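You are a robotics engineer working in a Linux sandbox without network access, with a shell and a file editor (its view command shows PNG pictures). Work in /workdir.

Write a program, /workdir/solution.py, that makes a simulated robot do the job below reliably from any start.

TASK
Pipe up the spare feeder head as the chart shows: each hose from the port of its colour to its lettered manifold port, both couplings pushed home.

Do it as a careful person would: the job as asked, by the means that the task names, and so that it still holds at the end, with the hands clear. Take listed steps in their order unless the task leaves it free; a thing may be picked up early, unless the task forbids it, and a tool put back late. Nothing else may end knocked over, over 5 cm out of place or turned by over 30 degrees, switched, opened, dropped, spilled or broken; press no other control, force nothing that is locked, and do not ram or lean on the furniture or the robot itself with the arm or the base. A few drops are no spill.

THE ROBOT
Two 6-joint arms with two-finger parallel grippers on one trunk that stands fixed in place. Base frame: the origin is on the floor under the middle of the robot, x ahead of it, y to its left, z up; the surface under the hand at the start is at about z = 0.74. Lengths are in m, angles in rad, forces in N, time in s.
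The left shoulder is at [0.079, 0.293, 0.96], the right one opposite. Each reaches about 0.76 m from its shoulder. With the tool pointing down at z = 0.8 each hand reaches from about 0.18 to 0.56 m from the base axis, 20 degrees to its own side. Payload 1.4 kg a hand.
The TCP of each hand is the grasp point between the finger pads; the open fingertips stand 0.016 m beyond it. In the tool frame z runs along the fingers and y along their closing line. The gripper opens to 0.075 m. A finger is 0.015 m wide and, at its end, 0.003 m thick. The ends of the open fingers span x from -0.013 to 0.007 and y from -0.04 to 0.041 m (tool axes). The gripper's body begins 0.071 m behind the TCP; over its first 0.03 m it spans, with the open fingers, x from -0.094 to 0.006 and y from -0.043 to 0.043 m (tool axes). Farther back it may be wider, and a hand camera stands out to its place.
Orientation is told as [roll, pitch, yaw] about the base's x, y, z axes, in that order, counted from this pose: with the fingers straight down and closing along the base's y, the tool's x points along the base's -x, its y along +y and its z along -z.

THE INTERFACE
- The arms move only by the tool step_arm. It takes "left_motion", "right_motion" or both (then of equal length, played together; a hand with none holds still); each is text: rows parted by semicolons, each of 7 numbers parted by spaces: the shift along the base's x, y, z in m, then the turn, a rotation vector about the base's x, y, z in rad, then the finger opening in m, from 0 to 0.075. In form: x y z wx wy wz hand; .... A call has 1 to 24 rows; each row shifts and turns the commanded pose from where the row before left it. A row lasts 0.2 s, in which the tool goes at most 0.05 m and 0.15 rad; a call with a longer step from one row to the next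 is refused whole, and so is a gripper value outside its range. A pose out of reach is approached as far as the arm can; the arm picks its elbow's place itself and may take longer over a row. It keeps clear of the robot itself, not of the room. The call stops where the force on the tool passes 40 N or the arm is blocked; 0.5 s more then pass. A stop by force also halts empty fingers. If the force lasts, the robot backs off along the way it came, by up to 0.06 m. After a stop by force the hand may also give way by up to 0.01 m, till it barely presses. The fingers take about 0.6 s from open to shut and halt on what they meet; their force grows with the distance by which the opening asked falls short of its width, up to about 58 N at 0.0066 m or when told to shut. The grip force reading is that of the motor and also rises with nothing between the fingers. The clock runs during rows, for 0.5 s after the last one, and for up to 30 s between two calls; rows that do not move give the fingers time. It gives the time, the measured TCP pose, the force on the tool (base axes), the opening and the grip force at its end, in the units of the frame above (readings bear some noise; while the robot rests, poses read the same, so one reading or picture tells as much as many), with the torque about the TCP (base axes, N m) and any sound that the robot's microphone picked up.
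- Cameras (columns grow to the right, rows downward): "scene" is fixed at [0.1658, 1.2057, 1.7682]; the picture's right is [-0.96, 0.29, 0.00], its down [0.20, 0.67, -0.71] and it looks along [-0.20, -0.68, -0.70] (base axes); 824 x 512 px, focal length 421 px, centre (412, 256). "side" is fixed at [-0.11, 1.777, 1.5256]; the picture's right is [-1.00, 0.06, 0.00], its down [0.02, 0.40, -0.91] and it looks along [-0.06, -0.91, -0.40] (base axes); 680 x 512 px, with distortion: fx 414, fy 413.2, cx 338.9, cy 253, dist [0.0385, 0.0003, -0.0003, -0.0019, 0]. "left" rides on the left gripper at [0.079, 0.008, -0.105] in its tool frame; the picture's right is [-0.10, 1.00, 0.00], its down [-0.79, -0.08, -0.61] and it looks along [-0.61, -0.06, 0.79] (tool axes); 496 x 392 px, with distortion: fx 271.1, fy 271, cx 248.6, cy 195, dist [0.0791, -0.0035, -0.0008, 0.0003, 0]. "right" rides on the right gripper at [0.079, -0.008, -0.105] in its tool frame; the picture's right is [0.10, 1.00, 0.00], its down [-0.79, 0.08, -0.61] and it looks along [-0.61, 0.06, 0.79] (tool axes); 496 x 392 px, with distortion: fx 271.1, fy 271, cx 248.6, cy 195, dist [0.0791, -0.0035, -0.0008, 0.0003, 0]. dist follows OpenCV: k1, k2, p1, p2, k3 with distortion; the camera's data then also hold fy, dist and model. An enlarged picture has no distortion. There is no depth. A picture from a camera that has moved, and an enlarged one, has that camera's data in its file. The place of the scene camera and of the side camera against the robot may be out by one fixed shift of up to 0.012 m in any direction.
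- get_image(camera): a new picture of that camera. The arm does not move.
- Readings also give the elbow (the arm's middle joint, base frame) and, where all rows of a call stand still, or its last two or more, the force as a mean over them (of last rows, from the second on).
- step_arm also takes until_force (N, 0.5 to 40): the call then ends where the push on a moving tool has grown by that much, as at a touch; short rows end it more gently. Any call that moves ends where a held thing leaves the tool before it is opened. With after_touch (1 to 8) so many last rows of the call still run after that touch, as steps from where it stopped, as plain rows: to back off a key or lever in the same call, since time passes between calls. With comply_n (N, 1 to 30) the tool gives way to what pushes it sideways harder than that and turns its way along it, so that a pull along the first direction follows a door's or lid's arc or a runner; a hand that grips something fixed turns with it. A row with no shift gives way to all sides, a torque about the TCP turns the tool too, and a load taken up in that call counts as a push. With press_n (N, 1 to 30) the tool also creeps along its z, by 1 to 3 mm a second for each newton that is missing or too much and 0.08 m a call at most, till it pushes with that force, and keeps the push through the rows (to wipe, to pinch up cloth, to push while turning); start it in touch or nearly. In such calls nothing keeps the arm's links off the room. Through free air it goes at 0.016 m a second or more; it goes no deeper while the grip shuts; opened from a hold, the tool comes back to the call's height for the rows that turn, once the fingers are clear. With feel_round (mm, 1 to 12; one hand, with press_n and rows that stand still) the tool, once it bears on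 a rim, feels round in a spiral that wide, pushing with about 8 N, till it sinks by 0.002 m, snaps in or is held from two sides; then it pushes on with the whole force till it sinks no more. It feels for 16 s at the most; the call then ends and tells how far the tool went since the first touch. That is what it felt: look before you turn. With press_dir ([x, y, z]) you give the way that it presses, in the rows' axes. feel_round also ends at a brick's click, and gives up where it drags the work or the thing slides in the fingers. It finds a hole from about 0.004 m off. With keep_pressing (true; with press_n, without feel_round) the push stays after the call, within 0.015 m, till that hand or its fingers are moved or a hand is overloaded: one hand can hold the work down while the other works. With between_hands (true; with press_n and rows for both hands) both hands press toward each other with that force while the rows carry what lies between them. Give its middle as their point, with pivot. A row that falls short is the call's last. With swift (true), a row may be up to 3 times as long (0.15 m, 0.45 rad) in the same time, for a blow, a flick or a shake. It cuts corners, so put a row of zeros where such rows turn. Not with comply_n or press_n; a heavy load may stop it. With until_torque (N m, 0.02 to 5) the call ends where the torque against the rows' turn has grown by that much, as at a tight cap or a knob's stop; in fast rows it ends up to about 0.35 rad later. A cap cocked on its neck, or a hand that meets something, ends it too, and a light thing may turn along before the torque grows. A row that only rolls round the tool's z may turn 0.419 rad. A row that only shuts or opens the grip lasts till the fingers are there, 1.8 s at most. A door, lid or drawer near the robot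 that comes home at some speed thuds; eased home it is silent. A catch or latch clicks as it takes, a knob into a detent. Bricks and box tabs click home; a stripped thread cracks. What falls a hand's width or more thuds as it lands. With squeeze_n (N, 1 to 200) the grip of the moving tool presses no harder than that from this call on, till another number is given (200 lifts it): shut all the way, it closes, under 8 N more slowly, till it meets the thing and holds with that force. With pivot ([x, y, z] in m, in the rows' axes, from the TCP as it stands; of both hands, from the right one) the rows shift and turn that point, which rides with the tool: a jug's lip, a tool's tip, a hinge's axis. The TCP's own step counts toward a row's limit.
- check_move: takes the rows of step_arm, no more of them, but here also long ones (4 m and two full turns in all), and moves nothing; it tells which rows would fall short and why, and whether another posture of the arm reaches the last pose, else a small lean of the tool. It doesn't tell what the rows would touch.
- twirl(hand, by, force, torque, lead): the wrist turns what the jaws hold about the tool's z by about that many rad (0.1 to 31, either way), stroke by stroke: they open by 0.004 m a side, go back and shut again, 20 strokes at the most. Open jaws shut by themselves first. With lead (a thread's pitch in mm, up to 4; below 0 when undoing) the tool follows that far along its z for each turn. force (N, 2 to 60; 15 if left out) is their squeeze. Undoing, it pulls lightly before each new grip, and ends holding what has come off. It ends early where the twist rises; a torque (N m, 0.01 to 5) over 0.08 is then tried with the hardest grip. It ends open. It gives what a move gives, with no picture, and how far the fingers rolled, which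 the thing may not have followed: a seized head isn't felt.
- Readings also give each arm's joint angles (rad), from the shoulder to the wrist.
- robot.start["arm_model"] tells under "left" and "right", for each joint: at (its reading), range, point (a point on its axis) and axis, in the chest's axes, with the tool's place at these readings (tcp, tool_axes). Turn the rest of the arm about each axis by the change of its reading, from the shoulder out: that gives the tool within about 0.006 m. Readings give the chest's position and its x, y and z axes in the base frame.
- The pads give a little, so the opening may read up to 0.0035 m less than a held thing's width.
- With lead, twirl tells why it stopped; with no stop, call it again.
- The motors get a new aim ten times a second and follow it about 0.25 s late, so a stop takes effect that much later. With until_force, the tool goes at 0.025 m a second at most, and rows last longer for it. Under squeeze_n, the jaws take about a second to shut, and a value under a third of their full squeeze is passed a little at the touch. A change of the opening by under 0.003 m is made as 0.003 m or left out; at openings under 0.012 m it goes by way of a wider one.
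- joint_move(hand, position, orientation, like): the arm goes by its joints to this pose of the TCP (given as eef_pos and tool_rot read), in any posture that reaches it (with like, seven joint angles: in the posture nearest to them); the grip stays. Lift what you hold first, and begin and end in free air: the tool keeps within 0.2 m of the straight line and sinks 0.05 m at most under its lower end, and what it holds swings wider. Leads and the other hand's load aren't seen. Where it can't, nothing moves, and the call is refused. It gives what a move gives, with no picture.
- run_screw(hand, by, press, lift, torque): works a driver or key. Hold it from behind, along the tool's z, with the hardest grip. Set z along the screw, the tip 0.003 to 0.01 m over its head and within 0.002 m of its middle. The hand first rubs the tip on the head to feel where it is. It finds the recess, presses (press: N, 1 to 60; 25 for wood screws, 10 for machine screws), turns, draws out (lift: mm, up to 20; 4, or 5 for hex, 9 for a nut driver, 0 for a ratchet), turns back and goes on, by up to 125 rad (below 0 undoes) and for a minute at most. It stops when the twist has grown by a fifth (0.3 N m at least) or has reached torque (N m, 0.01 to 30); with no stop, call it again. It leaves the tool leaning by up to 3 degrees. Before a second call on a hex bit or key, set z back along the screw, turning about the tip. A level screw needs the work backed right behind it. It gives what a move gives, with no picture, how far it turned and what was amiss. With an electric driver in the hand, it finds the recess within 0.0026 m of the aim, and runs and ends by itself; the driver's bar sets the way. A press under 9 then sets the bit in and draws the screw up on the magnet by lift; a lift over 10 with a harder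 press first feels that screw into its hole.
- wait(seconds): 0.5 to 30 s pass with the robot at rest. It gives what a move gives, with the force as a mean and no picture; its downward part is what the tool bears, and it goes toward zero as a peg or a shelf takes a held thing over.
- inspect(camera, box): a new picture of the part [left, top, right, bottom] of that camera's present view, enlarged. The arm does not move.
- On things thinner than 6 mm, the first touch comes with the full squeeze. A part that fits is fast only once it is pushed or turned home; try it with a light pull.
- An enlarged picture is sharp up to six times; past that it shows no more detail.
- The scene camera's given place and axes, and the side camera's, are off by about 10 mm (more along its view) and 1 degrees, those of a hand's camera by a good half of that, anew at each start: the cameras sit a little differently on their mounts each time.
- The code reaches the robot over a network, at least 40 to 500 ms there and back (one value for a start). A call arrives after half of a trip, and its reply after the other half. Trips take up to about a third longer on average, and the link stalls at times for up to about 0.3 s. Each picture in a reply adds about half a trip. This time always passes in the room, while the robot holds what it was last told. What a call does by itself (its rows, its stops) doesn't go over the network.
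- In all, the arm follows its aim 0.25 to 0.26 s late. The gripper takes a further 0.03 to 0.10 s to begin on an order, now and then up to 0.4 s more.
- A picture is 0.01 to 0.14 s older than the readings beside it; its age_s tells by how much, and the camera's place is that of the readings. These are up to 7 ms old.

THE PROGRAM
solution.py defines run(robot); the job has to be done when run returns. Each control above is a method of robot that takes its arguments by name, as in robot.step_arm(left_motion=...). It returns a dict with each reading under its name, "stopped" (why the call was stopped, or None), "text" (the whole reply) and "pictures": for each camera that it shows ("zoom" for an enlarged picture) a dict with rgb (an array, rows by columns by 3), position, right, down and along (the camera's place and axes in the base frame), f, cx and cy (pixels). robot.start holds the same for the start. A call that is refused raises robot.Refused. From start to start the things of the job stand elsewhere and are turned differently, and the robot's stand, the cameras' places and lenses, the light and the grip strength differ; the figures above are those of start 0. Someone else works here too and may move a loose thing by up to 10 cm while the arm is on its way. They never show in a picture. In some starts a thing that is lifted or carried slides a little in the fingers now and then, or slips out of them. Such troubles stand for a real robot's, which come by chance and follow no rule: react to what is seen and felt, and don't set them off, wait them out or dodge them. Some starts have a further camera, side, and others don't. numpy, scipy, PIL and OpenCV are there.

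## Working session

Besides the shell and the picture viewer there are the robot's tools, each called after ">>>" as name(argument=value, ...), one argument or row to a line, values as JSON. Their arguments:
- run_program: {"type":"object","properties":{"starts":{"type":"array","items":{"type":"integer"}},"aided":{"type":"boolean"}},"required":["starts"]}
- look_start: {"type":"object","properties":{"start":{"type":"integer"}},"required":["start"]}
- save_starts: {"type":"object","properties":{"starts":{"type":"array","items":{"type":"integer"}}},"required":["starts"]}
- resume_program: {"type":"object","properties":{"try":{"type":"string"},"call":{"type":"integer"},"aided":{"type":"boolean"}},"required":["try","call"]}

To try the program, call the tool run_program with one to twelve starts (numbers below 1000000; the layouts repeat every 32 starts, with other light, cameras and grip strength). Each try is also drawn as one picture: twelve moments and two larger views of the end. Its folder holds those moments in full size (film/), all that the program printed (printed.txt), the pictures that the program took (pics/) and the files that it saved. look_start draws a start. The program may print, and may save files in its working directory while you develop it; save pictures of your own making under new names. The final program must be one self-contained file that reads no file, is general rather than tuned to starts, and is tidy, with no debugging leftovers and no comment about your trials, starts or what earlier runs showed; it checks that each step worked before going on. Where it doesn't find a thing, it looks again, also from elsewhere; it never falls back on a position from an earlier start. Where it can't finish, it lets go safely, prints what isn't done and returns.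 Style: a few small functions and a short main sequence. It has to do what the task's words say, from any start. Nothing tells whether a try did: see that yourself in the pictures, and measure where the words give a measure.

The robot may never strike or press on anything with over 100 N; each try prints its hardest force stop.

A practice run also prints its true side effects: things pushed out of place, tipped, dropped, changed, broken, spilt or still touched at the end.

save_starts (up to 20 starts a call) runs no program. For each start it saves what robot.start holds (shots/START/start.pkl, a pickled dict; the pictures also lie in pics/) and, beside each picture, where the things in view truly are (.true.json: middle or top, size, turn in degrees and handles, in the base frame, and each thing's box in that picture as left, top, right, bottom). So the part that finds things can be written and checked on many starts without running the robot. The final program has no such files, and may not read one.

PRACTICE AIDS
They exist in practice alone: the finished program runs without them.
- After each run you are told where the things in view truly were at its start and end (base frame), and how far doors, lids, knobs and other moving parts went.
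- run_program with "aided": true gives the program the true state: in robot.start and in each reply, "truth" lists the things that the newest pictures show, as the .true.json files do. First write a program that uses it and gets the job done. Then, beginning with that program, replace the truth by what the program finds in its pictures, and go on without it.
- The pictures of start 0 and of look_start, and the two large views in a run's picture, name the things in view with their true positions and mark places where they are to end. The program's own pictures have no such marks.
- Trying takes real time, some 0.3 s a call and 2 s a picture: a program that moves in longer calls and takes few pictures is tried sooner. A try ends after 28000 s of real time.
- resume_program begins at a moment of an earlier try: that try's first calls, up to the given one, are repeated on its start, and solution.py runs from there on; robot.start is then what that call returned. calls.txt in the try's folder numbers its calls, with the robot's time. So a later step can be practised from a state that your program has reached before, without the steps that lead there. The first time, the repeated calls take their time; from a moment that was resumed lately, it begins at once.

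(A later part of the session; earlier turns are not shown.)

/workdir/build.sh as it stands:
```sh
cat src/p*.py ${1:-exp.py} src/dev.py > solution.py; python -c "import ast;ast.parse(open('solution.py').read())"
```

```bash
cd /workdir && cat src/p2_head.py src/p3_fit.py src/p4_see.py src/dev.py
```

```text
# ---------------------------------------------------------------- colours

# Hue in degrees and saturation of each colour, after dividing by the bench's own colour.
HUES = {"red": (0, 1.1), "yellow": (43, 0.72), "green": (136, 0.52), "blue": (-133, 0.7)}


def light_and_chroma(image):
    light = image.mean(axis=-1) + 0.03
    red, green, blue = np.moveaxis(image, -1, 0) / light
    return light, (2 * red - green - blue) / 6 ** 0.5 + 1j * (green - blue) / 2 ** 0.5


def share(colour, image, ground=1.0):
    """How much of this colour each pixel holds, from 0 to 1. In the image the bench is (1, 1, 1)."""
    light, chroma = light_and_chroma(image)
    if colour == "white":
        return np.float32(np.clip((light / ground - 1.1) / 0.35, 0, 1) * np.clip((0.3 - abs(chroma)) / 0.12, 0, 1))
    hue, full = HUES[colour]
    chroma = chroma * np.exp(-1j * np.radians(hue))
    return np.float32(np.clip(1.4 * (chroma.real - 1.8 * abs(chroma.imag)) / full - 0.1, 0, 1))


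def bench_colour(shot):
    """The colour of the bare bench in this picture: its known tint, as bright as it shows here."""
    pixels = shot.rgb[:len(shot.rgb) // 2:3, ::3].reshape(-1, 3) / shot.arm.tint
    light = pixels.mean(axis=1)
    plain = np.linalg.norm(pixels - light[:, None], axis=1) < 0.055 * light
    return np.float32(shot.arm.tint * np.median(light[plain] if plain.mean() > 0.05 else light))


# ---------------------------------------------------------------- the head, and calibration on it

# The head's frame has its origin in the middle manifold port, x into the ports and y to the left.
PORT_Y = np.array([185, 140, 90, 45, 0, -45, -90, -140, -185, -230]) / 1000
PORT_HEIGHT = 0.040
MANIFOLD = [2, 3, 4, 5, 6]
COLOURED = [0, 1, 7, 8, 9]
FACE_STEP = 0.0005


def ports(head):
    return place(head, np.outer(PORT_Y, LEFT))


def disc(radius):
    """A round kernel with a soft edge; the radius is in pixels."""
    span = np.arange(-15, 16)
    return np.clip(radius + 0.5 - np.hypot(*np.meshgrid(span, span)), 0, 1).astype(np.float32)


def holes(shot, head, ys, zs):
    """Pixels of the dark, round holes that show in this part of the head's face."""
    light = shot.sample(place(head, grid(zs, ys)[..., ::-1])).max(axis=2)
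    core, rim = disc(0.0046 / FACE_STEP), disc(0.007 / FACE_STEP)
    match = cv2.filter2D(light, -1, (rim - core) / (rim - core).sum() - core / core.sum())
    soft = cv2.GaussianBlur(light, (0, 0), 1.5)
    peaks = (match == cv2.dilate(match, np.ones((21, 21)))) & (match > 4)
    circle = about(UP, np.arange(0, 360, 15))[:, :2, 0].T / FACE_STEP
    found = []
    for row, col in np.argwhere(peaks[20:-20, 20:-20]) + 20:
        inner, outer = (soft[tuple(np.rint(circle * radius + [[row], [col]]).astype(int))] for radius in (0.002, 0.009))
        if outer.min() > 1.45 * inner.max() + 4 and outer.max() < 1.6 * outer.min():
            fine = [(a - c) / (2 * (a - 2 * b + c)) * FACE_STEP
                    for a, b, c in (match[row - 1:row + 2, col], match[row, col - 1:col + 2])]
            found.append(shot.pixels(place(head, [0, ys[col] + fine[1], zs[row] + fine[0]])))
    return found


def ring_colours(shot, spots, radius):
    """The colour on a circle round each of these points of the head's face."""
    return np.median(shot.sample(spots[:, None] + radius * about(AHEAD, np.arange(0, 360, 15)) @ UP), axis=1)


def match_row(shot, pixels):
    """Match holes to the row of ports: a score, the head's pose, and the pixel of each port that shows."""
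    spots = shot.on_level(pixels, BENCH + PORT_HEIGHT)
    ring, beyond = ring_colours(shot, spots, 0.013), ring_colours(shot, spots, 0.0175)
    ringed = np.linalg.norm(ring - beyond, axis=1) > 0.12 * np.linalg.norm(beyond, axis=1)
    unlike = np.isin(np.arange(len(PORT_Y)), MANIFOLD)[:, None] == ringed
    spots = spots[:, 0] + 1j * spots[:, 1]
    one, other, left, right = np.int32(combinations(*[range(len(spots))] * 2, *[range(len(PORT_Y))] * 2)).T
    along = (spots[one] - spots[other]) / np.maximum(PORT_Y[left] - PORT_Y[right], 1e-9)
    middle = spots[one] - along * PORT_Y[left]
    gaps = abs((middle[:, None] + along[:, None] * PORT_Y)[..., None] - spots) + unlike
    scores = np.exp(-(gaps.min(axis=2) / 0.005) ** 2).sum(axis=1) * (abs(abs(along) - 1) < 0.12) * (along.imag > 0.8)
    best = scores.argmax()
    head = frame([middle[best].real, middle[best].imag, BENCH + PORT_HEIGHT], turn(UP * np.angle(along[best] / 1j)))
    return scores[best], head, {i: pixels[gap.argmin()] for i, gap in enumerate(gaps[best]) if gap.min() < 0.007}


def search_head(shot):
    """Look for the row of ports anywhere in a picture whose camera may be well askew."""
    pixels, matches, askew = [], [(0, None, {})], copy(shot)
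    for ahead in (0.14, 0.18, 0.22, 0.27, 0.33):
        wall = frame([shot.eye[0] + ahead, shot.eye[1], BENCH + PORT_HEIGHT])
        for pixel in holes(shot, wall, np.arange(-0.36, 0.36, FACE_STEP), np.arange(-0.09, 0.08, FACE_STEP)):
            if all(np.linalg.norm(pixel - other) > 8 for other in pixels):
                pixels.append(pixel)
    for error in combinations(range(-12, 13, 4), range(-12, 13, 4), [0]) if pixels else []:
        askew.pose = frame(shot.eye, turn(np.radians(error)) @ shot.pose[:3, :3])
        matches.append(match_row(askew, np.array(pixels)))
    _, head, seen = max(matches, key=lambda match: match[0])
    return (head, seen) if len(seen) >= 5 and 0 < len(set(seen) & set(MANIFOLD)) < len(seen) else (None, {})


def ports_near(shot, head, within):
    """The pixel of each port that shows within this distance of where it is expected."""
    span = np.arange(-within - 0.011, within + 0.011, FACE_STEP)
    found = {index: holes(shot, head, span + y, span) for index, y in enumerate(PORT_Y)}
    return {index: pixels[0] for index, pixels in found.items() if len(pixels) == 1}


# The corners of the open fingertips that stand out farthest in the hand's picture, in tool axes.
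TIP_CORNERS = np.array([[0.0065, -0.0391, 0.0148], [0.0065, 0.0391, 0.0148]])


def fingertip_pixels(opened, shut):
    """The two open fingertips, from two pictures of the same place; None if they don't stand out."""
    ratio = np.divide(*(cv2.GaussianBlur(shot.rgb.max(axis=2) + 1, (0, 0), 0.8) for shot in (opened, shut)))
    ratio /= np.median(ratio)
    cover = np.clip((0.95 - ratio) / (0.95 - np.percentile(ratio, 3)), 0, 1)
    _, labels, sizes, _ = cv2.connectedComponentsWithStats(
        cv2.morphologyEx(np.uint8(cover > 0.45), cv2.MORPH_OPEN, np.ones((3, 3))))
    tips = []
    for label in 1 + np.argsort(sizes[1:, cv2.CC_STAT_AREA])[-2:]:
        rows, cols = np.nonzero(labels == label)
        top = max(rows.min(), 3)
        col = cols[rows < top + 4].mean()
        tips.append([col, top + 2.5 - cover[top - 3:top + 3, int(col):int(col) + 2].mean(axis=1).sum()])
    tips, expected = np.array(sorted(tips)), opened.pixels(place(opened.tool_read, TIP_CORNERS), opened.read)
    return tips if len(tips) == 2 and np.abs(tips - expected).max() < 0.2 * opened.focal[0] else None


def whitening(shot, points):
    """Weighs the misses of these points' pixels, given that each joint has a little play."""
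    _, pivots, axes = shot.arm.chain(shot.joints)
    base = shot.pixels(points)
    slopes = np.array([(shot.pixels(points - 1e-4 * np.cross(axis, points - pivot)) - base).ravel() / 1e-4
                       for pivot, axis in zip(pivots, axes)])
    slopes *= np.radians([0.1, 0.1, 0.1, 0.15, 0.2, 0.15])[:, None]
    return np.linalg.inv(np.linalg.cholesky(slopes.T @ slopes + np.eye(base.size) * (0.001 * shot.focal[0]) ** 2))


class Calibration:
    """Fits the head's pose, and each arm's joint offsets and camera mount, to what was seen."""
    SPREAD = np.r_[np.radians([1, 1, 1, 2.5, 2.5, 2.5]), 0.005, 0.005, 0.009, np.radians([0.5, 0.5, 0.5, 0.3])]
    # Views of the ports: y along the head, distance, yaw, tilt, roll.
    VIEWS = {"left": [(0.08, 0.22, 0, 35, 0), (0, 0.28, 0, 35, 45), (-0.1, 0.28, -25, 35, -50), (-0.15, 0.22, 0, 33, 0),
                      (0.1, 0.26, -35, 20, 0), (0, 0.3, 0, 25, 0), (0.1, 0.25, 0, 30, -40), (-0.1, 0.25, -30, 30, 20)],
             "right": [(-0.12, 0.24, 0, 33, 0), (-0.12, 0.29, 10, 25, 0), (-0.14, 0.27, 10, 35, 45),
                       (-0.14, 0.27, 10, 35, -45), (-0.17, 0.24, 40, 25, 0), (-0.06, 0.26, 25, 35, 0),
                       (-0.17, 0.22, 0, 25, 0), (-0.1, 0.28, 30, 30, 30)]}

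    def __init__(self, arms):
        self.arms, self.head = arms, None
        self.sightings, self.tips = [], []

    def misfit(self, values):
        self.head = frame(values[:3], turn(UP * values[3]))
        errors = values[4:].reshape(len(self.arms), -1)
        for arm, error in zip(self.arms, errors):
            arm.offsets, arm.mount, arm.play_angle = error[:6], error[6:12], error[12]
        misses = [(errors / self.SPREAD).ravel(), [(values[2] - BENCH - PORT_HEIGHT) / 0.0004]]
        for shot, indices, pixels, weight in self.sightings:
            shot.update()
            misses.append(weight @ (shot.pixels(ports(self.head)[indices]) - pixels).ravel())
        for shot, pixels in self.tips:
            miss = shot.pixels(place(shot.tool_read, TIP_CORNERS), shot.read @ nudge(shot.arm.mount)) - pixels
            misses.append(miss.ravel() / shot.focal[0] / 0.001)
        return np.concatenate(misses)

    def fit(self):
        start = np.r_[self.head[:3, 3], change(frame(), self.head)[5],
                      np.ravel([np.r_[arm.offsets, arm.mount, arm.play_angle] for arm in self.arms])]
        self.misfit(least_squares(self.misfit, start, x_scale=0.01, max_nfev=12).x)

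    def add(self, shot, seen):
        """Take in the ports seen in a picture, but for those that don't fit. False if too few do."""
        while len(seen) >= 4:
            indices, pixels = list(seen), np.array(list(seen.values()))
            self.sightings.append((shot, indices, pixels, whitening(shot, ports(self.head)[indices])))
            self.fit()
            misses = np.linalg.norm(shot.pixels(ports(self.head)[indices]) - pixels, axis=1)
            dbg('sighting', shot.arm.side, indices, misses.max().round(1))
            if misses.max() < 5:
                return True
            self.sightings.pop()
            del seen[indices[misses.argmax()]]
        self.fit()
        return False

    def sight_fingertips(self, arm):
        """Find the fingertips in the hand's picture, and the bench's tint behind them."""
        for y in (0.09, 0.0, 0.18):
            arm.grip = WIDE
            arm.travel(frame([0.30, y + 0.06 * arm.sign, 0.87], FINGERS_DOWN))
            opened = arm.look([115, 50, 385, 215])
            arm.set_grip(0.0)
            tips = fingertip_pixels(opened, arm.look([115, 50, 385, 215]))
            if tips is not None:
                self.tips.append((opened, tips))
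                colour = np.median(opened.rgb.reshape(-1, 3), axis=0)
                arm.tint = colour / colour.mean()
                return
        raise Failure("the %s camera doesn't show the fingertips" % arm.side)

    def find_head(self, arm):
        for y, tilt in ((0.19, 25), (0.05, 25), (0.33, 25), (0.15, 40), (-0.1, 30)):
            arm.travel(frame([0.32, y, 0.95], hand_axes(0, tilt)))
            shot = arm.look()
            self.head, seen = search_head(shot)
            if seen and self.add(shot, seen):
                return
        raise Failure("the feeder head wasn't found")

    def sight_ports(self, arm):
        good = 0
        for y, *view in self.VIEWS[arm.side]:
            arm.travel(view_of(place(self.head, LEFT * y), *view))
            shot = arm.look()
            good += self.add(shot, ports_near(shot, self.head, 0.015) if good > 1 else search_head(shot)[1])
            if good == 5:
                break
        if good < 3:
            raise Failure("the %s camera doesn't show the ports" % arm.side)

    def coloured_ports(self):
        """The port of each colour."""
        rings = {index: [] for index in COLOURED}
        for shot, indices, *_ in self.sightings:
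            for index, ring in zip(indices, ring_colours(shot, ports(self.head)[indices], 0.012) / bench_colour(shot)):
                rings.get(index, []).append(ring)
        rings = np.array([np.median(ring or [np.ones(3)], axis=0) for ring in rings.values()])
        found = {colour: COLOURED[share(colour, rings).argmax()] for colour in HUES if share(colour, rings).max() > 0.3}
        rest = set(COLOURED) - set(found.values())
        if len(rest) > 1:
            raise Failure("the ports' colours can't be told apart")
        return {**found, "white": rest.pop()}


def chart_rows(shot, head):
    """The colours of the chart's bars from row A down to row E; None if they don't all show."""
    sheet = head @ frame([0.33, 0, 0.09], about(LEFT, -55) @ FINGERS_DOWN)
    image = shot.sample(place(sheet, grid(np.arange(-0.2, 0.2, 0.001), np.arange(0.3, -0.3, -0.001)))) / bench_colour(shot)
    light, chroma = light_and_chroma(image)
    paper = cv2.morphologyEx(np.uint8((light > 1.3) & (abs(chroma) < 0.3)), cv2.MORPH_CLOSE, np.ones((30, 1)))
    starts = {}
    for colour in HUES:
        bars = cv2.morphologyEx(np.uint8(share(colour, image) * paper > 0.4), cv2.MORPH_OPEN, np.ones((3, 25)))
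        count, labels, sizes, _ = cv2.connectedComponentsWithStats(bars)
        if count < 2:
            return None
        rows, cols = np.nonzero(labels == 1 + sizes[1:, cv2.CC_STAT_AREA].argmax())
        starts[colour] = np.array([rows[cols < cols.min() + 5].mean(), cols.min()])
    order = sorted(starts, key=lambda colour: starts[colour][0])
    steps = np.diff([starts[colour][0] for colour in order])
    row, col = np.int32(2 * starts[order[0]] - starts[order[1]])
    letter_above = np.mean(light[row - 8:row + 8, col - 22:col - 6] < 0.9) > 0.5
    order.insert(steps.argmax() + 1 if steps.max() > 1.5 * steps.min() else 0 if letter_above else 4, "white")
    dbg('chart', starts, letter_above)
    return order if np.ptp([col for _, col in starts.values()]) < 0.8 * steps.sum() else None


def read_chart(arm, head):
    """The manifold port of each colour."""
    for yaw, tilt in ((0, 42), (-15, 42), (15, 50)):
        arm.travel(view_of(place(head, [0.3, 0, 0.03]), 0.47, yaw, tilt))
        order = chart_rows(arm.look(), head)
        if order:
            return dict(zip(order, MANIFOLD))
    raise Failure("the chart can't be read")


# ---------------------------------------------------------------- shapes, and fitting them to pictures

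# A coupling's frame has its origin in the shoulder that meets the port, and x along the stem.
STEM, BODY, FERRULE, HALF_WIDTH = 0.014, 0.028, 0.008, 0.008
HOSE_LENGTH, HOSE_RADIUS = 0.43, 0.0033
FRONT = about(AHEAD, np.arange(22.5, 360, 45)) @ LEFT * HALF_WIDTH / 0.924
REAR = FRONT - AHEAD * BODY

# Boxes in the head's frame: the base plate, the port blocks, and the gauge and nozzles on them.
HEAD_BOXES = np.array([[[-0.006, -0.255, -0.04], [0.07, 0.21, -0.032]], [[0, -0.25, -0.04], [0.05, 0.205, 0.026]],
< truncated lines 285-298 >
... (start, end) for each."""
    corners = np.asarray(corners, float)
    steps = np.linspace(0, len(corners) - 1, (len(corners) - 1) * parts + 1)
    points = np.transpose([np.interp(steps, np.arange(len(corners)), column) for column in corners.T])
    return np.stack([points[:-1], points[1:]], axis=1)


def arc(x, radius, half_angle, count):
    """Pieces of a circle round the x axis, to both sides of its top."""
    return pieces(AHEAD * x + about(AHEAD, np.linspace(-half_angle, half_angle, count + 1)) @ UP * radius, 1)


HELD_EDGES = np.concatenate([pieces(FRONT[:4], 4), pieces(REAR[:4], 4), pieces(REAR[4:6], 3), pieces(REAR[6:], 3),
                             pieces([FRONT[1], REAR[1]], 3), pieces([FRONT[2], REAR[2]], 3),
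                             arc(-BODY, 0.0055, 80, 6), arc(-BODY - FERRULE, 0.0045, 100, 8)])
PORT_EDGES = np.concatenate([arc(0, 0.0075, 150, 16), arc(0, 0.0044, 180, 16)])


def outline(shot, coupling):
    """The edges of a coupling's body that stand out against what is behind it."""
    corners = np.vstack([FRONT, REAR])
    hull = cv2.convexHull(np.float32(shot.pixels(place(coupling, corners))), returnPoints=False).ravel()
    return np.concatenate([pieces(ends, 1 + int(np.linalg.norm(ends[1] - ends[0]) / 0.005))
                           for ends in corners[np.c_[hull, np.roll(hull, 1)]]])


def fit_edges(shot, pose, edges, spread, image=None):
    """Shift and turn a pose, by about spread (mm, degrees), till its edges lie on the picture's; and how well they do."""
    image = np.sqrt(shot.rgb) if image is None else image
    spread = np.r_[np.divide(spread[:3], 1000), np.radians(spread[3:])] + 1e-7
    random, reach, total = np.random.default_rng(0), 90, np.zeros(6)
    for scale in (1.0, 0.25):
        def middles(six):
            return shot.pixels(place(pose @ nudge(total + six), edges.mean(axis=1)))
        ends = shot.pixels(place(pose @ nudge(total), edges))
        normals = unit(ends[:, 1] - ends[:, 0] + 1e-9)[:, ::-1] * [1, -1]
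        slopes = np.array([((middles(1e-4 * step) - middles(0 * step)) * normals).sum(axis=1) / 1e-4 for step in np.eye(6)])
        across = np.arange(-reach, reach + 1)[:, None] * normals[:, None]
        profiles = np.mean([cv2.remap(image, np.float32(across + (ends[:, :1] * (1 - t) + ends[:, 1:] * t)), None,
                                      cv2.INTER_LINEAR, borderMode=cv2.BORDER_REPLICATE)
                            for t in np.linspace(0.1, 0.9, 7)], axis=0).reshape(len(edges), 2 * reach + 1, -1)
        contrast = np.linalg.norm(gaussian_filter1d(profiles, 1.3, axis=1, order=1), axis=2)
        contrast = contrast / (contrast + 0.25)
        tries = random.normal(size=(8000, 6)) * spread * scale
        for blur in np.geomspace(3 * scale + 0.5, 0.5, 12):
            at = np.clip(tries @ slopes + reach, 0, 2 * reach) + np.arange(len(edges)) * (2 * reach + 1)
            flat = gaussian_filter1d(contrast, blur, axis=1).ravel()
            fits = np.interp(at, np.arange(len(flat)), flat).mean(axis=1)
            order = np.argsort(0.002 * (((total + tries) / spread) ** 2).sum(axis=1) - fits)
            best, fit = tries[order[0]], fits[order[0]]
            one, two, three = tries[order[random.integers(60, size=(3, 800))]]
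            tries = np.vstack([tries[order[:60]], one + 0.5 * (two - three)])
        total = total + best
    return pose @ nudge(total), fit


# ---------------------------------------------------------------- what lies on the bench

# A loose end of a hose: the coupling's pose, and points 6 mm apart along the hose from there.
End = namedtuple("End", "coupling hose")

# Points round the middle of a lying coupling in mm, and how much its colour counts at them.
FLANKS = combinations([-9, -3, 3, 9], [-5.5, 5.5], [0])
SURROUND = [(combinations([-12, -4, 4, 12], [-15, 15], [0]), -0.4), (combinations([28, 33], [-5, 0, 5], [0]), -0.5),
            (combinations([-28, -33], [-8, 8], [0]), -0.5), (combinations([-29, -33, -37], [0], [0]), 0.3)]


def fill_hull(image, points, value):
    cv2.fillConvexPoly(image, cv2.convexHull(np.int32(np.rint(np.clip(points, -9999, 9999)))), value)


class Bench:
    """The bench from above, each part as it was last seen."""
    STEP, CORNER = 0.0015, np.array([0.14, -0.50])
    POINTS = grid(np.arange(0.14, 0.82, STEP), np.arange(-0.50, 0.82, STEP)) + UP * (BENCH + 0.006)

    def __init__(self, head):
        self.head, self.plugged = head, set()
        self.image, self.known = np.ones(self.POINTS.shape, np.float32), np.zeros(self.POINTS.shape[:2], bool)

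    @property
    def boxes(self):
        return [*HEAD_BOXES, *(PLUGGED_BOX + LEFT * PORT_Y[index] for index in self.plugged)]

    def cells(self, points):
        return ((np.asarray(points)[..., :2] - self.CORNER) / self.STEP)[..., ::-1]

    def at(self, layer, points):
        cells = self.cells(points)
        return map_coordinates(layer, [cells[..., 1], cells[..., 0]], order=1)

    def visible(self, shot):
        """Where the picture shows the bench steeply enough, past the fingers and the head."""
        free = np.ones(shot.rgb.shape[:2], np.float32)
        for finger in finger_corners(shot.width):
            fill_hull(free, shot.pixels(place(shot.tool, finger)), 0)
        free[int(shot.pixels(place(shot.tool, [0.007, 0, -0.058]))[1]):] = 0
        seen = (shot.sample(self.POINTS, cv2.erode(free, np.ones((9, 9)))) > 0.99) & (unit(shot.eye - self.POINTS)[..., 2] > 0.5)
        seen = np.uint8(seen)
        for box in self.boxes:
            corners = place(self.head, combinations(*box.T))
            stretch = (shot.eye[2] - self.POINTS[0, 0, 2]) / np.maximum(shot.eye[2] - corners[:, 2:], 0.01)
            fill_hull(seen, self.cells(shot.eye + (corners - shot.eye) * stretch), 0)
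        return cv2.erode(seen, np.ones((5, 5))) > 0

    def see(self, shot):
        self.shot, self.seen = shot, self.visible(shot)
        self.image[self.seen] = (shot.sample(self.POINTS) / bench_colour(shot))[self.seen]
        self.known |= self.seen
        self.sort_out()

    def sort_out(self):
        """Tell the bare bench from small things on it and from large ones, which may be tall."""
        light, chroma = light_and_chroma(self.image)
        self.ground = cv2.medianBlur(np.uint8(np.clip(light * 100, 1, 255)), 41) / np.float32(100)
        things = (abs(light - 1) > 0.4) | (abs(chroma) > 0.27)
        crowded = cv2.blur(np.float32(things), (31, 31)) > 0.72 * cv2.blur(np.float32(self.known), (31, 31))
        large = cv2.dilate(np.uint8(crowded & self.known), np.ones((15, 15)))
        self.open = cv2.dilate(large, np.ones((5, 5))) == 0
        self.tall = np.float32(large * (self.POINTS[..., 0] > 0.28))
        self.clutter = np.float32(things | (light > 1.3 * self.ground))

    def layer(self, colour):
        return share(colour, self.image, self.ground) * self.open

    def forget(self, colour):
        self.image[cv2.dilate(self.layer(colour), np.ones((7, 7))) > 0.3] = 1
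        self.sort_out()

    def where(self, colour):
        """The place round which most of this colour was seen."""
        amount = cv2.GaussianBlur(np.float32(self.layer(colour) > 0.5), (0, 0), 50)
        return self.POINTS[np.unravel_index(amount.argmax(), amount.shape)]

    def ends(self, colour):
        """The loose ends of this colour in the latest picture, the clearest first."""
        layer, found = self.layer(colour), []
        thick = cv2.erode(cv2.blur(layer * self.seen, (3, 3)), np.uint8(disc(3) > 0.5))
        tries = combinations(*[np.arange(-0.012, 0.013, 0.002)] * 2, [0], np.arange(0, 360, 10))
        while thick.max() > 0.5:
            row, col = np.unravel_index(thick.argmax(), thick.shape)
            cv2.circle(thick, (int(col), int(row)), 10, 0, -1)
            poses = frame(self.POINTS[row, col] + tries[:, :3], about(UP, tries[:, 3]))
            scores = self.at(layer, place(poses, FLANKS / 1000)).reshape(-1, 4, 2).min(axis=2).mean(axis=1)
            scores += sum(weight * self.at(layer, place(poses, points / 1000)).mean(axis=1) for points, weight in SURROUND)
            if scores.max() > 0.7:
                pose = poses[scores.argmax()] @ frame([BODY / 2, 0, BENCH + HALF_WIDTH - self.POINTS[0, 0, 2]])
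                pose, fit = self.refine(colour, pose)
                options = [End(way, self.follow(layer, way)) for way in (pose, pose @ frame(-AHEAD * BODY, about(UP, 180)))]
                end = max(options, key=lambda option: self.at(layer, option.hose[:8]).sum())
                dbg('cand', colour, end.coupling[:2, 3], heading(end.coupling[:, 0]).round(), scores.max().round(2), fit.round(2), [len(o.hose) for o in options])
                if len(end.hose) > 4 and fit > 0.66:
                    found.append((scores.max() + fit, end))
        ends = []
        for _, end in sorted(found, key=lambda entry: -entry[0]):
            if all(np.linalg.norm(middle(end.coupling) - middle(other.coupling)) > 0.016 for other in ends):
                ends.append(end)
        return ends

    def stretches(self, colour):
        """A long stretch of this hose, as an end from each side, for when its couplings don't show."""
        layer = self.layer(colour)
        lines = cv2.blur(layer, (3, 3)) * self.seen * cv2.GaussianBlur(layer, (0, 0), 25) * (cv2.blur(layer, (11, 11)) < 0.55)
        seeds = frame(self.POINTS[np.unravel_index(lines.argmax(), lines.shape)], about(UP, np.arange(0, 180, 10)))
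        seed = seeds[self.at(layer, place(seeds, np.outer(np.linspace(-0.015, 0.015, 11), AHEAD))).sum(axis=1).argmax()]
        ahead = frame([BODY + FERRULE, 0, BENCH + HALF_WIDTH - seed[2, 3]])
        one, other = (self.follow(layer, seed @ frame(axes=about(UP, way)) @ ahead) for way in (0, 180))
        hose = np.vstack([one[::-1], other[1:]])
        if len(hose) < 25 or self.at(layer, hose).mean() < 0.6:
            return []
        return [End(frame(way[0], about(UP, heading(way[0] - way[6]))), way[6:]) for way in (hose, hose[::-1])]

    def hose_near(self, colour, site):
        """Where the hose that was expected at this site lies in the latest picture; nothing if it isn't there."""
        layer = self.layer(colour) * self.seen
        aside, yaw = combinations(np.arange(-0.025, 0.026, 0.001), np.arange(-40, 41, 5)).T
        poses = site @ frame(aside[:, None] * LEFT, about(UP, yaw))
        across = self.at(layer, place(poses, combinations([-12, -6, 0, 6, 12], [-9, -3, 0, 3, 9], [0]) / 1000))
        scores = across.reshape(-1, 5, 5).mean(axis=1) @ [-0.3, 0.3, 0.4, 0.3, -0.3] - 5 * abs(aside)
        return [poses[scores.argmax()]] if scores.max() > 0.35 else []

    def refine(self, colour, coupling):
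        image = 6 * share(colour, self.shot.rgb / bench_colour(self.shot), self.at(self.ground, middle(coupling)[None])[0])
        centred = frame(AHEAD * BODY / 2)
        edges = place(centred, outline(self.shot, coupling))
        pose, fit = fit_edges(self.shot, coupling @ np.linalg.inv(centred), edges, [3, 2, 0, 0, 0, 6], image)
        return pose @ centred, fit

    def follow(self, layer, coupling):
        """Points 6 mm apart along the hose that leaves this coupling."""
        paths = place(coupling, [[[-BODY - FERRULE, 0, HOSE_RADIUS - HALF_WIDTH]]])
        yaws, scores, bends = heading(-coupling[None, :, 0]), np.zeros(1), np.arange(-36, 37, 3)
        best_score, best = 0, paths[0]
        while paths.shape[1] < HOSE_LENGTH / 0.006 and scores[0] > best_score - 2:
            yaws = yaws[:, None] + bends
            steps = paths[:, -1:] + 0.006 * about(UP, yaws) @ AHEAD
            scores = scores[:, None] + self.at(layer, steps) - 0.3 - (bends / 52) ** 2
            kept = np.unravel_index(np.argsort(-scores, axis=None)[:60], scores.shape)
            paths, yaws, scores = np.hstack([paths[kept[0]], steps[kept][:, None]]), yaws[kept], scores[kept]
            if scores[0] > best_score:
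                best_score, best = scores[0], paths[0]
        return best


def middle(coupling):
    return place(coupling, -AHEAD * BODY / 2)



# ================= DEV ONLY
import pickle as _pk, time as _tm, traceback as _tb, os as _os
np.set_printoptions(precision=4, suppress=True, linewidth=200)
_LOG = []
_LAST = {}
def dbg(*a):
    with open('dbg.txt', 'a') as f: print('[%d]' % len(_LOG), *a, file=f)
def _unpack(y):
    x = dict(y); x['pictures'] = {c: {**p, 'rgb': cv2.imdecode(np.frombuffer(p['png'], np.uint8), 1)} for c, p in y.get('pictures', {}).items()}
    return x
def _pack(x):
    y = dict(x); y['pictures'] = {c: {**{a: b for a, b in p.items() if a != 'rgb'}, 'png': cv2.imencode('.png', np.ascontiguousarray(p['rgb']))[1].tobytes()} for c, p in x.get('pictures', {}).items()}
    return y
class _Rec:
    def __init__(s, r):
        s._r = r; s.start = r.start; s.Refused = r.Refused; s.old = []
        if r.start.get('time', 1) > 0.01:
            name, n = open('/workdir/replay.txt').read().split()
            st, L = _pk.load(open('/workdir/runs/%s/log.pkl' % name, 'rb'))
            s.start = _unpack(st); s.old = L[:int(n)]
            dbg('replay', name, n, r.start.get('time'), s.old[-1][2].get('time'))
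        _LAST.update(s.start)
    def __getattr__(s, n):
        def call(**k):
            if len(_LOG) < len(s.old):
                e = s.old[len(_LOG)]
                if e[0] != n: raise RuntimeError('replay diverged at %d: %s vs %s' % (len(_LOG) + 1, e[0], n))
                if e[1] != k: dbg('replay args differ')
                _LOG.append(e); x = _unpack(e[2])
            else:
                x = getattr(s._r, n)(**k); _LOG.append((n, k, _pack(x)))
            _LAST.update(x); return x
        return call
_run = run
def run(robot):
    r = _Rec(robot); t = _tm.time(); c = _tm.process_time()
    try: _run(r)
    except Exception: dbg(_tb.format_exc()); print(_tb.format_exc()[-600:])
    finally:
        _pk.dump((_pack(r.start), _LOG), open('log.pkl', 'wb'))
        dbg('real %.0f cpu %.0f' % (_tm.time() - t, _tm.process_time() - c))
def desc(g):
    if g is None: return None
    l = np.linalg.inv(g.site.pose) @ g.tool
    return '%s c%.2f s%.3f %s h%.0f z%s side%+.0f %s' % (g.arm.side[0].upper(), g.cost, g.site.behind, g.site.pose[:2, 3].round(3), heading(g.site.pose[:, 0]), l[:2, 2].round(1), np.sign(g.site.loop[1, 3]), 'PLUG' if g.plugs else '')
def tru(colour=None):
    T = [t for t in _LAST.get('truth') or [] if 'coupling' in t['name'] and colour and colour in t['name']]
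    return ' '.join('(%.3f %.3f %.0f h%.0f t%.0f)' % (*t['centre'][:2], t['centre'][2] * 1000 - 740, (t['yaw'] + 270) % 360 - 180, t['tilt']) for t in T)
def tip_truth(job, index):
    p = job.port(index)[:3, 3]
    T = [t for t in _LAST.get('truth') or [] if 'coupling' in t['name'] and t['centre'][2] > 0.77 and abs(t['centre'][1] - p[1]) < 0.022]
    return ' '.join('(%.3f %.3f %.3f h%.0f t%.0f)' % (*t['centre'], (t['yaw'] + 270) % 360 - 180, t['tilt']) for t in T)
```

```bash
cd /workdir && sh build.sh && python -c "import solution"
```

```text
(no output)
```

>>> run_program(
  starts=[0,14,8,5,19,2],
  aided=true,
)

```text
start 0: the program ran to its end; ended at 2737 s after 1139 calls; force stops 0; side effects: none; picture: runs/027_start0/film.png
truly, at the start (base frame, m): green hose middle [0.326, 0.572, 0.744]; green coupling middle [0.452, 0.591, 0.748], turned -95.0 degrees; green coupling middle [0.447, 0.531, 0.748], turned -95.0 degrees; red hose middle [0.51, 0.415, 0.744]; red coupling middle [0.629, 0.417, 0.748], turned -92.0 degrees; red coupling middle [0.628, 0.357, 0.748], turned -92.0 degrees; blue hose middle [0.667, 0.249, 0.744]; blue coupling middle [0.695, 0.124, 0.748], turned 179.0 degrees; blue coupling middle [0.635, 0.125, 0.748], turned 179.0 degrees; yellow hose middle [0.525, -0.094, 0.747]; yellow coupling middle [0.64, -0.045, 0.748], turned -123.0 degrees; yellow coupling middle [0.607, -0.096, 0.749], turned -123.0 degrees; white hose middle [0.567, -0.11, 0.752]; white coupling middle [0.68, -0.112, 0.748], turned -106.0 degrees; white coupling middle [0.663, -0.17, 0.748], turned -106.0 degrees; end cone middle [0.483, -0.605, 0.751], turned -90.0 degrees
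truly, at the end (base frame, m): green hose middle [0.37, 0.497, 0.758]; green coupling middle [0.396, 0.381, 0.749], turned -176.0 degrees; green coupling middle [0.459, 0.423, 0.751], turned -119.0 degrees; red hose middle [0.359, 0.158, 0.762]; red coupling middle [0.467, 0.262, 0.78], turned -88.0 degrees; red coupling middle [0.467, 0.033, 0.78], turned -91.0 degrees; blue hose middle [0.383, 0.057, 0.777]; blue coupling middle [0.466, 0.172, 0.78], turned -89.0 degrees; blue coupling middle [0.466, -0.057, 0.78], turned -91.0 degrees; yellow hose middle [0.471, 0.565, 0.751]; yellow coupling middle [0.559, 0.469, 0.748], turned 173.0 degrees; yellow coupling middle [0.494, 0.48, 0.749], turned 169.0 degrees; white hose middle [0.387, 0.574, 0.749]; white coupling middle [0.427, 0.494, 0.748], turned 40.0 degrees; white coupling middle [0.4, 0.466, 0.749], turned 1.0 degrees; thumb nut middle [0.386, 0.654, 0.748], turned -85.0 degrees
4 False

start 14: the program ran to its end; ended at 1580 s after 729 calls; force stops 0; side effects: none; picture: runs/027_start14/film.png
truly, at the start (base frame, m): green hose middle [0.402, 0.536, 0.744]; green coupling middle [0.525, 0.569, 0.748], turned -89.0 degrees; green coupling middle [0.526, 0.509, 0.748], turned -89.0 degrees; red hose middle [0.295, 0.355, 0.744]; red coupling middle [0.423, 0.363, 0.748], turned -100.0 degrees; red coupling middle [0.412, 0.304, 0.748], turned -100.0 degrees; blue hose middle [0.625, 0.292, 0.744]; blue coupling middle [0.651, 0.168, 0.748], turned 178.0 degrees; blue coupling middle [0.591, 0.169, 0.748], turned 178.0 degrees; yellow hose middle [0.34, -0.167, 0.744]; yellow coupling middle [0.442, -0.09, 0.748], turned -67.0 degrees; yellow coupling middle [0.465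, -0.145, 0.748], turned -67.0 degrees; white hose middle [0.569, -0.218, 0.744]; white coupling middle [0.673, -0.144, 0.748], turned -68.0 degrees; white coupling middle [0.695, -0.199, 0.748], turned -68.0 degrees; end cone middle [0.483, -0.605, 0.751], turned -90.0 degrees
truly, at the end (base frame, m): green hose middle [0.345, 0.035, 0.762]; green coupling middle [0.467, 0.083, 0.78], turned -90.0 degrees; green coupling middle [0.467, -0.012, 0.78], turned -90.0 degrees; red hose middle [0.356, 0.145, 0.759]; red coupling middle [0.467, 0.262, 0.78], turned -88.0 degrees; red coupling middle [0.467, 0.033, 0.779], turned -91.0 degrees; blue hose middle [0.418, 0.057, 0.773]; blue coupling middle [0.467, 0.172, 0.779], turned 91.0 degrees; blue coupling middle [0.466, -0.057, 0.78], turned 89.0 degrees; yellow hose middle [0.347, 0.288, 0.761]; yellow coupling middle [0.467, 0.357, 0.78], turned -90.0 degrees; yellow coupling middle [0.467, 0.217, 0.78], turned -90.0 degrees; white hose middle [0.338, 0.141, 0.763]; white coupling middle [0.347, 0.273, 0.749], turned 173.0 degrees; white coupling middle [0.467, 0.128, 0.78], turned 90.0 degrees; jogger pad middle [0.323, 0.685, 0.751], turned 0.0 degrees
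9 False

start 8: the program ran to its end; ended at 1627 s after 743 calls; force stops 0; side effects: gate jogger was pushed out of place; picture: runs/027_start8/film.png
truly, at the start (base frame, m): green hose middle [0.542, 0.553, 0.744]; green coupling middle [0.669, 0.565, 0.748], turned -98.0 degrees; green coupling middle [0.66, 0.506, 0.748], turned -98.0 degrees; red hose middle [0.55, 0.438, 0.744]; red coupling middle [0.676, 0.46, 0.748], turned -94.0 degrees; red coupling middle [0.671, 0.4, 0.748], turned -94.0 degrees; blue hose middle [0.636, 0.181, 0.744]; blue coupling middle [0.644, 0.054, 0.748], turned 170.0 degrees; blue coupling middle [0.585, 0.064, 0.748], turned 170.0 degrees; yellow hose middle [0.537, -0.086, 0.749]; yellow coupling middle [0.637, -0.005, 0.748], turned -99.0 degrees; yellow coupling middle [0.628, -0.064, 0.748], turned -99.0 degrees; white hose middle [0.543, -0.241, 0.744]; white coupling middle [0.669, -0.216, 0.748], turned -93.0 degrees; white coupling middle [0.666, -0.276, 0.748], turned -93.0 degrees; end cone middle [0.483, -0.605, 0.751], turned -90.0 degrees
truly, at the end (base frame, m): green hose middle [0.354, 0.037, 0.766]; green coupling middle [0.467, -0.012, 0.78], turned -90.0 degrees; green coupling middle [0.467, 0.082, 0.78], turned -90.0 degrees; red hose middle [0.356, 0.148, 0.76]; red coupling middle [0.467, 0.262, 0.78], turned -89.0 degrees; red coupling middle [0.467, 0.033, 0.779], turned -91.0 degrees; blue hose middle [0.356, 0.057, 0.761]; blue coupling middle [0.467, 0.172, 0.78], turned -89.0 degrees; blue coupling middle [0.467, -0.057, 0.78], turned -90.0 degrees; yellow hose middle [0.513, 0.451, 0.756]; yellow coupling middle [0.616, 0.497, 0.756], turned -168.0 degrees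; yellow coupling middle [0.581, 0.381, 0.749], turned 86.0 degrees; white hose middle [0.359, 0.227, 0.773]; white coupling middle [0.467, 0.128, 0.78], turned -91.0 degrees; white coupling middle [0.467, 0.312, 0.78], turned -81.0 degrees; jogger pad middle [0.295, 0.688, 0.751], turned -45.0 degrees
8 False

start 5: the program ran to its end; ended at 925 s after 462 calls; force stops 0; side effects: none; picture: runs/027_start5/film.png
truly, at the start (base frame, m): green hose middle [0.342, 0.502, 0.744]; green coupling middle [0.468, 0.519, 0.748], turned -96.0 degrees; green coupling middle [0.462, 0.459, 0.749], turned -96.0 degrees; red hose middle [0.432, 0.476, 0.749]; red coupling middle [0.562, 0.5, 0.748], turned -108.0 degrees; red coupling middle [0.544, 0.443, 0.748], turned -108.0 degrees; blue hose middle [0.654, 0.236, 0.744]; blue coupling middle [0.666, 0.109, 0.748], turned 172.0 degrees; blue coupling middle [0.606, 0.117, 0.748], turned 172.0 degrees; yellow hose middle [0.553, -0.215, 0.744]; yellow coupling middle [0.648, -0.13, 0.748], turned -62.0 degrees; yellow coupling middle [0.677, -0.183, 0.748], turned -62.0 degrees; white hose middle [0.466, -0.218, 0.746]; white coupling middle [0.575, -0.153, 0.748], turned -73.0 degrees; white coupling middle [0.594, -0.212, 0.749], turned -76.0 degrees; jogger pad middle [0.323, 0.685, 0.751], turned 0.0 degrees
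truly, at the end (base frame, m): green hose middle [0.345, 0.032, 0.762]; green coupling middle [0.467, 0.083, 0.78], turned -91.0 degrees; green coupling middle [0.467, -0.012, 0.78], turned -90.0 degrees; red hose middle [0.36, 0.134, 0.761]; red coupling middle [0.467, 0.263, 0.78], turned -89.0 degrees; red coupling middle [0.467, 0.033, 0.78], turned -91.0 degrees; blue hose middle [0.355, 0.057, 0.763]; blue coupling middle [0.465, 0.172, 0.78], turned -88.0 degrees; blue coupling middle [0.467, -0.057, 0.78], turned -91.0 degrees; yellow hose middle [0.346, 0.286, 0.765]; yellow coupling middle [0.467, 0.358, 0.78], turned -90.0 degrees; yellow coupling middle [0.467, 0.218, 0.78], turned -91.0 degrees; white hose middle [0.35, 0.218, 0.766]; white coupling middle [0.467, 0.313, 0.78], turned -89.0 degrees; white coupling middle [0.467, 0.128, 0.78], turned -91.0 degrees; jogger pad middle [0.323, 0.685, 0.751], turned 0.0 degrees
10 False

start 19: the program ran to its end; ended at 2682 s after 1139 calls; force stops 0; side effects: none; picture: runs/027_start19/film.png
truly, at the start (base frame, m): green hose middle [0.521, 0.469, 0.744]; green coupling middle [0.612, 0.558, 0.748], turned -60.0 degrees; green coupling middle [0.643, 0.506, 0.748], turned -60.0 degrees; red hose middle [0.482, 0.374, 0.761]; red coupling middle [0.594, 0.422, 0.749], turned -78.0 degrees; red coupling middle [0.607, 0.363, 0.749], turned -77.0 degrees; blue hose middle [0.596, 0.218, 0.744]; blue coupling middle [0.642, 0.1, 0.748], turned -172.0 degrees; blue coupling middle [0.583, 0.091, 0.748], turned -172.0 degrees; yellow hose middle [0.417, -0.115, 0.744]; yellow coupling middle [0.544, -0.125, 0.748], turned -108.0 degrees; yellow coupling middle [0.525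, -0.182, 0.748], turned -108.0 degrees; white hose middle [0.491, -0.248, 0.744]; white coupling middle [0.603, -0.186, 0.748], turned -75.0 degrees; white coupling middle [0.618, -0.244, 0.748], turned -75.0 degrees; jogger pad middle [0.323, 0.685, 0.751], turned 0.0 degrees
truly, at the end (base frame, m): green hose middle [0.332, 0.046, 0.76]; green coupling middle [0.412, 0.185, 0.75], turned -45.0 degrees; green coupling middle [0.467, -0.012, 0.78], turned -90.0 degrees; red hose middle [0.37, 0.126, 0.772]; red coupling middle [0.467, 0.033, 0.78], turned -91.0 degrees; red coupling middle [0.463, 0.262, 0.78], turned -86.0 degrees; blue hose middle [0.321, 0.016, 0.755]; blue coupling middle [0.395, 0.15, 0.749], turned -58.0 degrees; blue coupling middle [0.467, -0.057, 0.78], turned -90.0 degrees; yellow hose middle [0.347, 0.285, 0.761]; yellow coupling middle [0.467, 0.357, 0.78], turned -89.0 degrees; yellow coupling middle [0.467, 0.217, 0.78], turned -90.0 degrees; white hose middle [0.319, 0.159, 0.754]; white coupling middle [0.365, 0.303, 0.748], turned -31.0 degrees; white coupling middle [0.467, 0.127, 0.78], turned -90.0 degrees; jogger pad middle [0.323, 0.685, 0.751], turned 0.0 degrees
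7 False

start 2: the program ran to its end; ended at 1548 s after 674 calls; force stops 1, the hardest at 47 N; side effects: gate knob was pushed out of place; picture: runs/027_start2/film.png
truly, at the start (base frame, m): green hose middle [0.55, 0.546, 0.744]; green coupling middle [0.667, 0.5, 0.748], turned -127.0 degrees; green coupling middle [0.634, 0.448, 0.748], turned -125.0 degrees; red hose middle [0.506, 0.604, 0.746]; red coupling middle [0.619, 0.558, 0.749], turned -120.0 degrees; red coupling middle [0.624, 0.587, 0.75], turned -88.0 degrees; blue hose middle [0.596, 0.169, 0.744]; blue coupling middle [0.644, 0.052, 0.748], turned -170.0 degrees; blue coupling middle [0.585, 0.041, 0.748], turned -170.0 degrees; yellow hose middle [0.376, -0.045, 0.744]; yellow coupling middle [0.503, -0.06, 0.748], turned -110.0 degrees; yellow coupling middle [0.482, -0.116, 0.748], turned -110.0 degrees; white hose middle [0.563, -0.186, 0.744]; white coupling middle [0.679, -0.132, 0.748], turned -79.0 degrees; white coupling middle [0.69, -0.191, 0.748], turned -79.0 degrees; end cone middle [0.483, -0.555, 0.751], turned -90.0 degrees
truly, at the end (base frame, m): green hose middle [0.345, 0.084, 0.764]; green coupling middle [0.467, 0.132, 0.78], turned -90.0 degrees; green coupling middle [0.467, 0.038, 0.78], turned -91.0 degrees; red hose middle [0.357, 0.197, 0.759]; red coupling middle [0.467, 0.312, 0.78], turned -89.0 degrees; red coupling middle [0.467, 0.083, 0.78], turned -91.0 degrees; blue hose middle [0.356, 0.106, 0.766]; blue coupling middle [0.467, -0.007, 0.78], turned 89.0 degrees; blue coupling middle [0.467, 0.222, 0.78], turned 91.0 degrees; yellow hose middle [0.347, 0.333, 0.761]; yellow coupling middle [0.467, 0.407, 0.78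], turned -90.0 degrees; yellow coupling middle [0.467, 0.268, 0.78], turned -90.0 degrees; white hose middle [0.323, 0.176, 0.774]; white coupling middle [0.329, 0.305, 0.749], turned 164.0 degrees; white coupling middle [0.465, 0.178, 0.78], turned 90.0 degrees; thumb nut middle [0.387, 0.697, 0.748], turned -92.0 degrees
9 False
```

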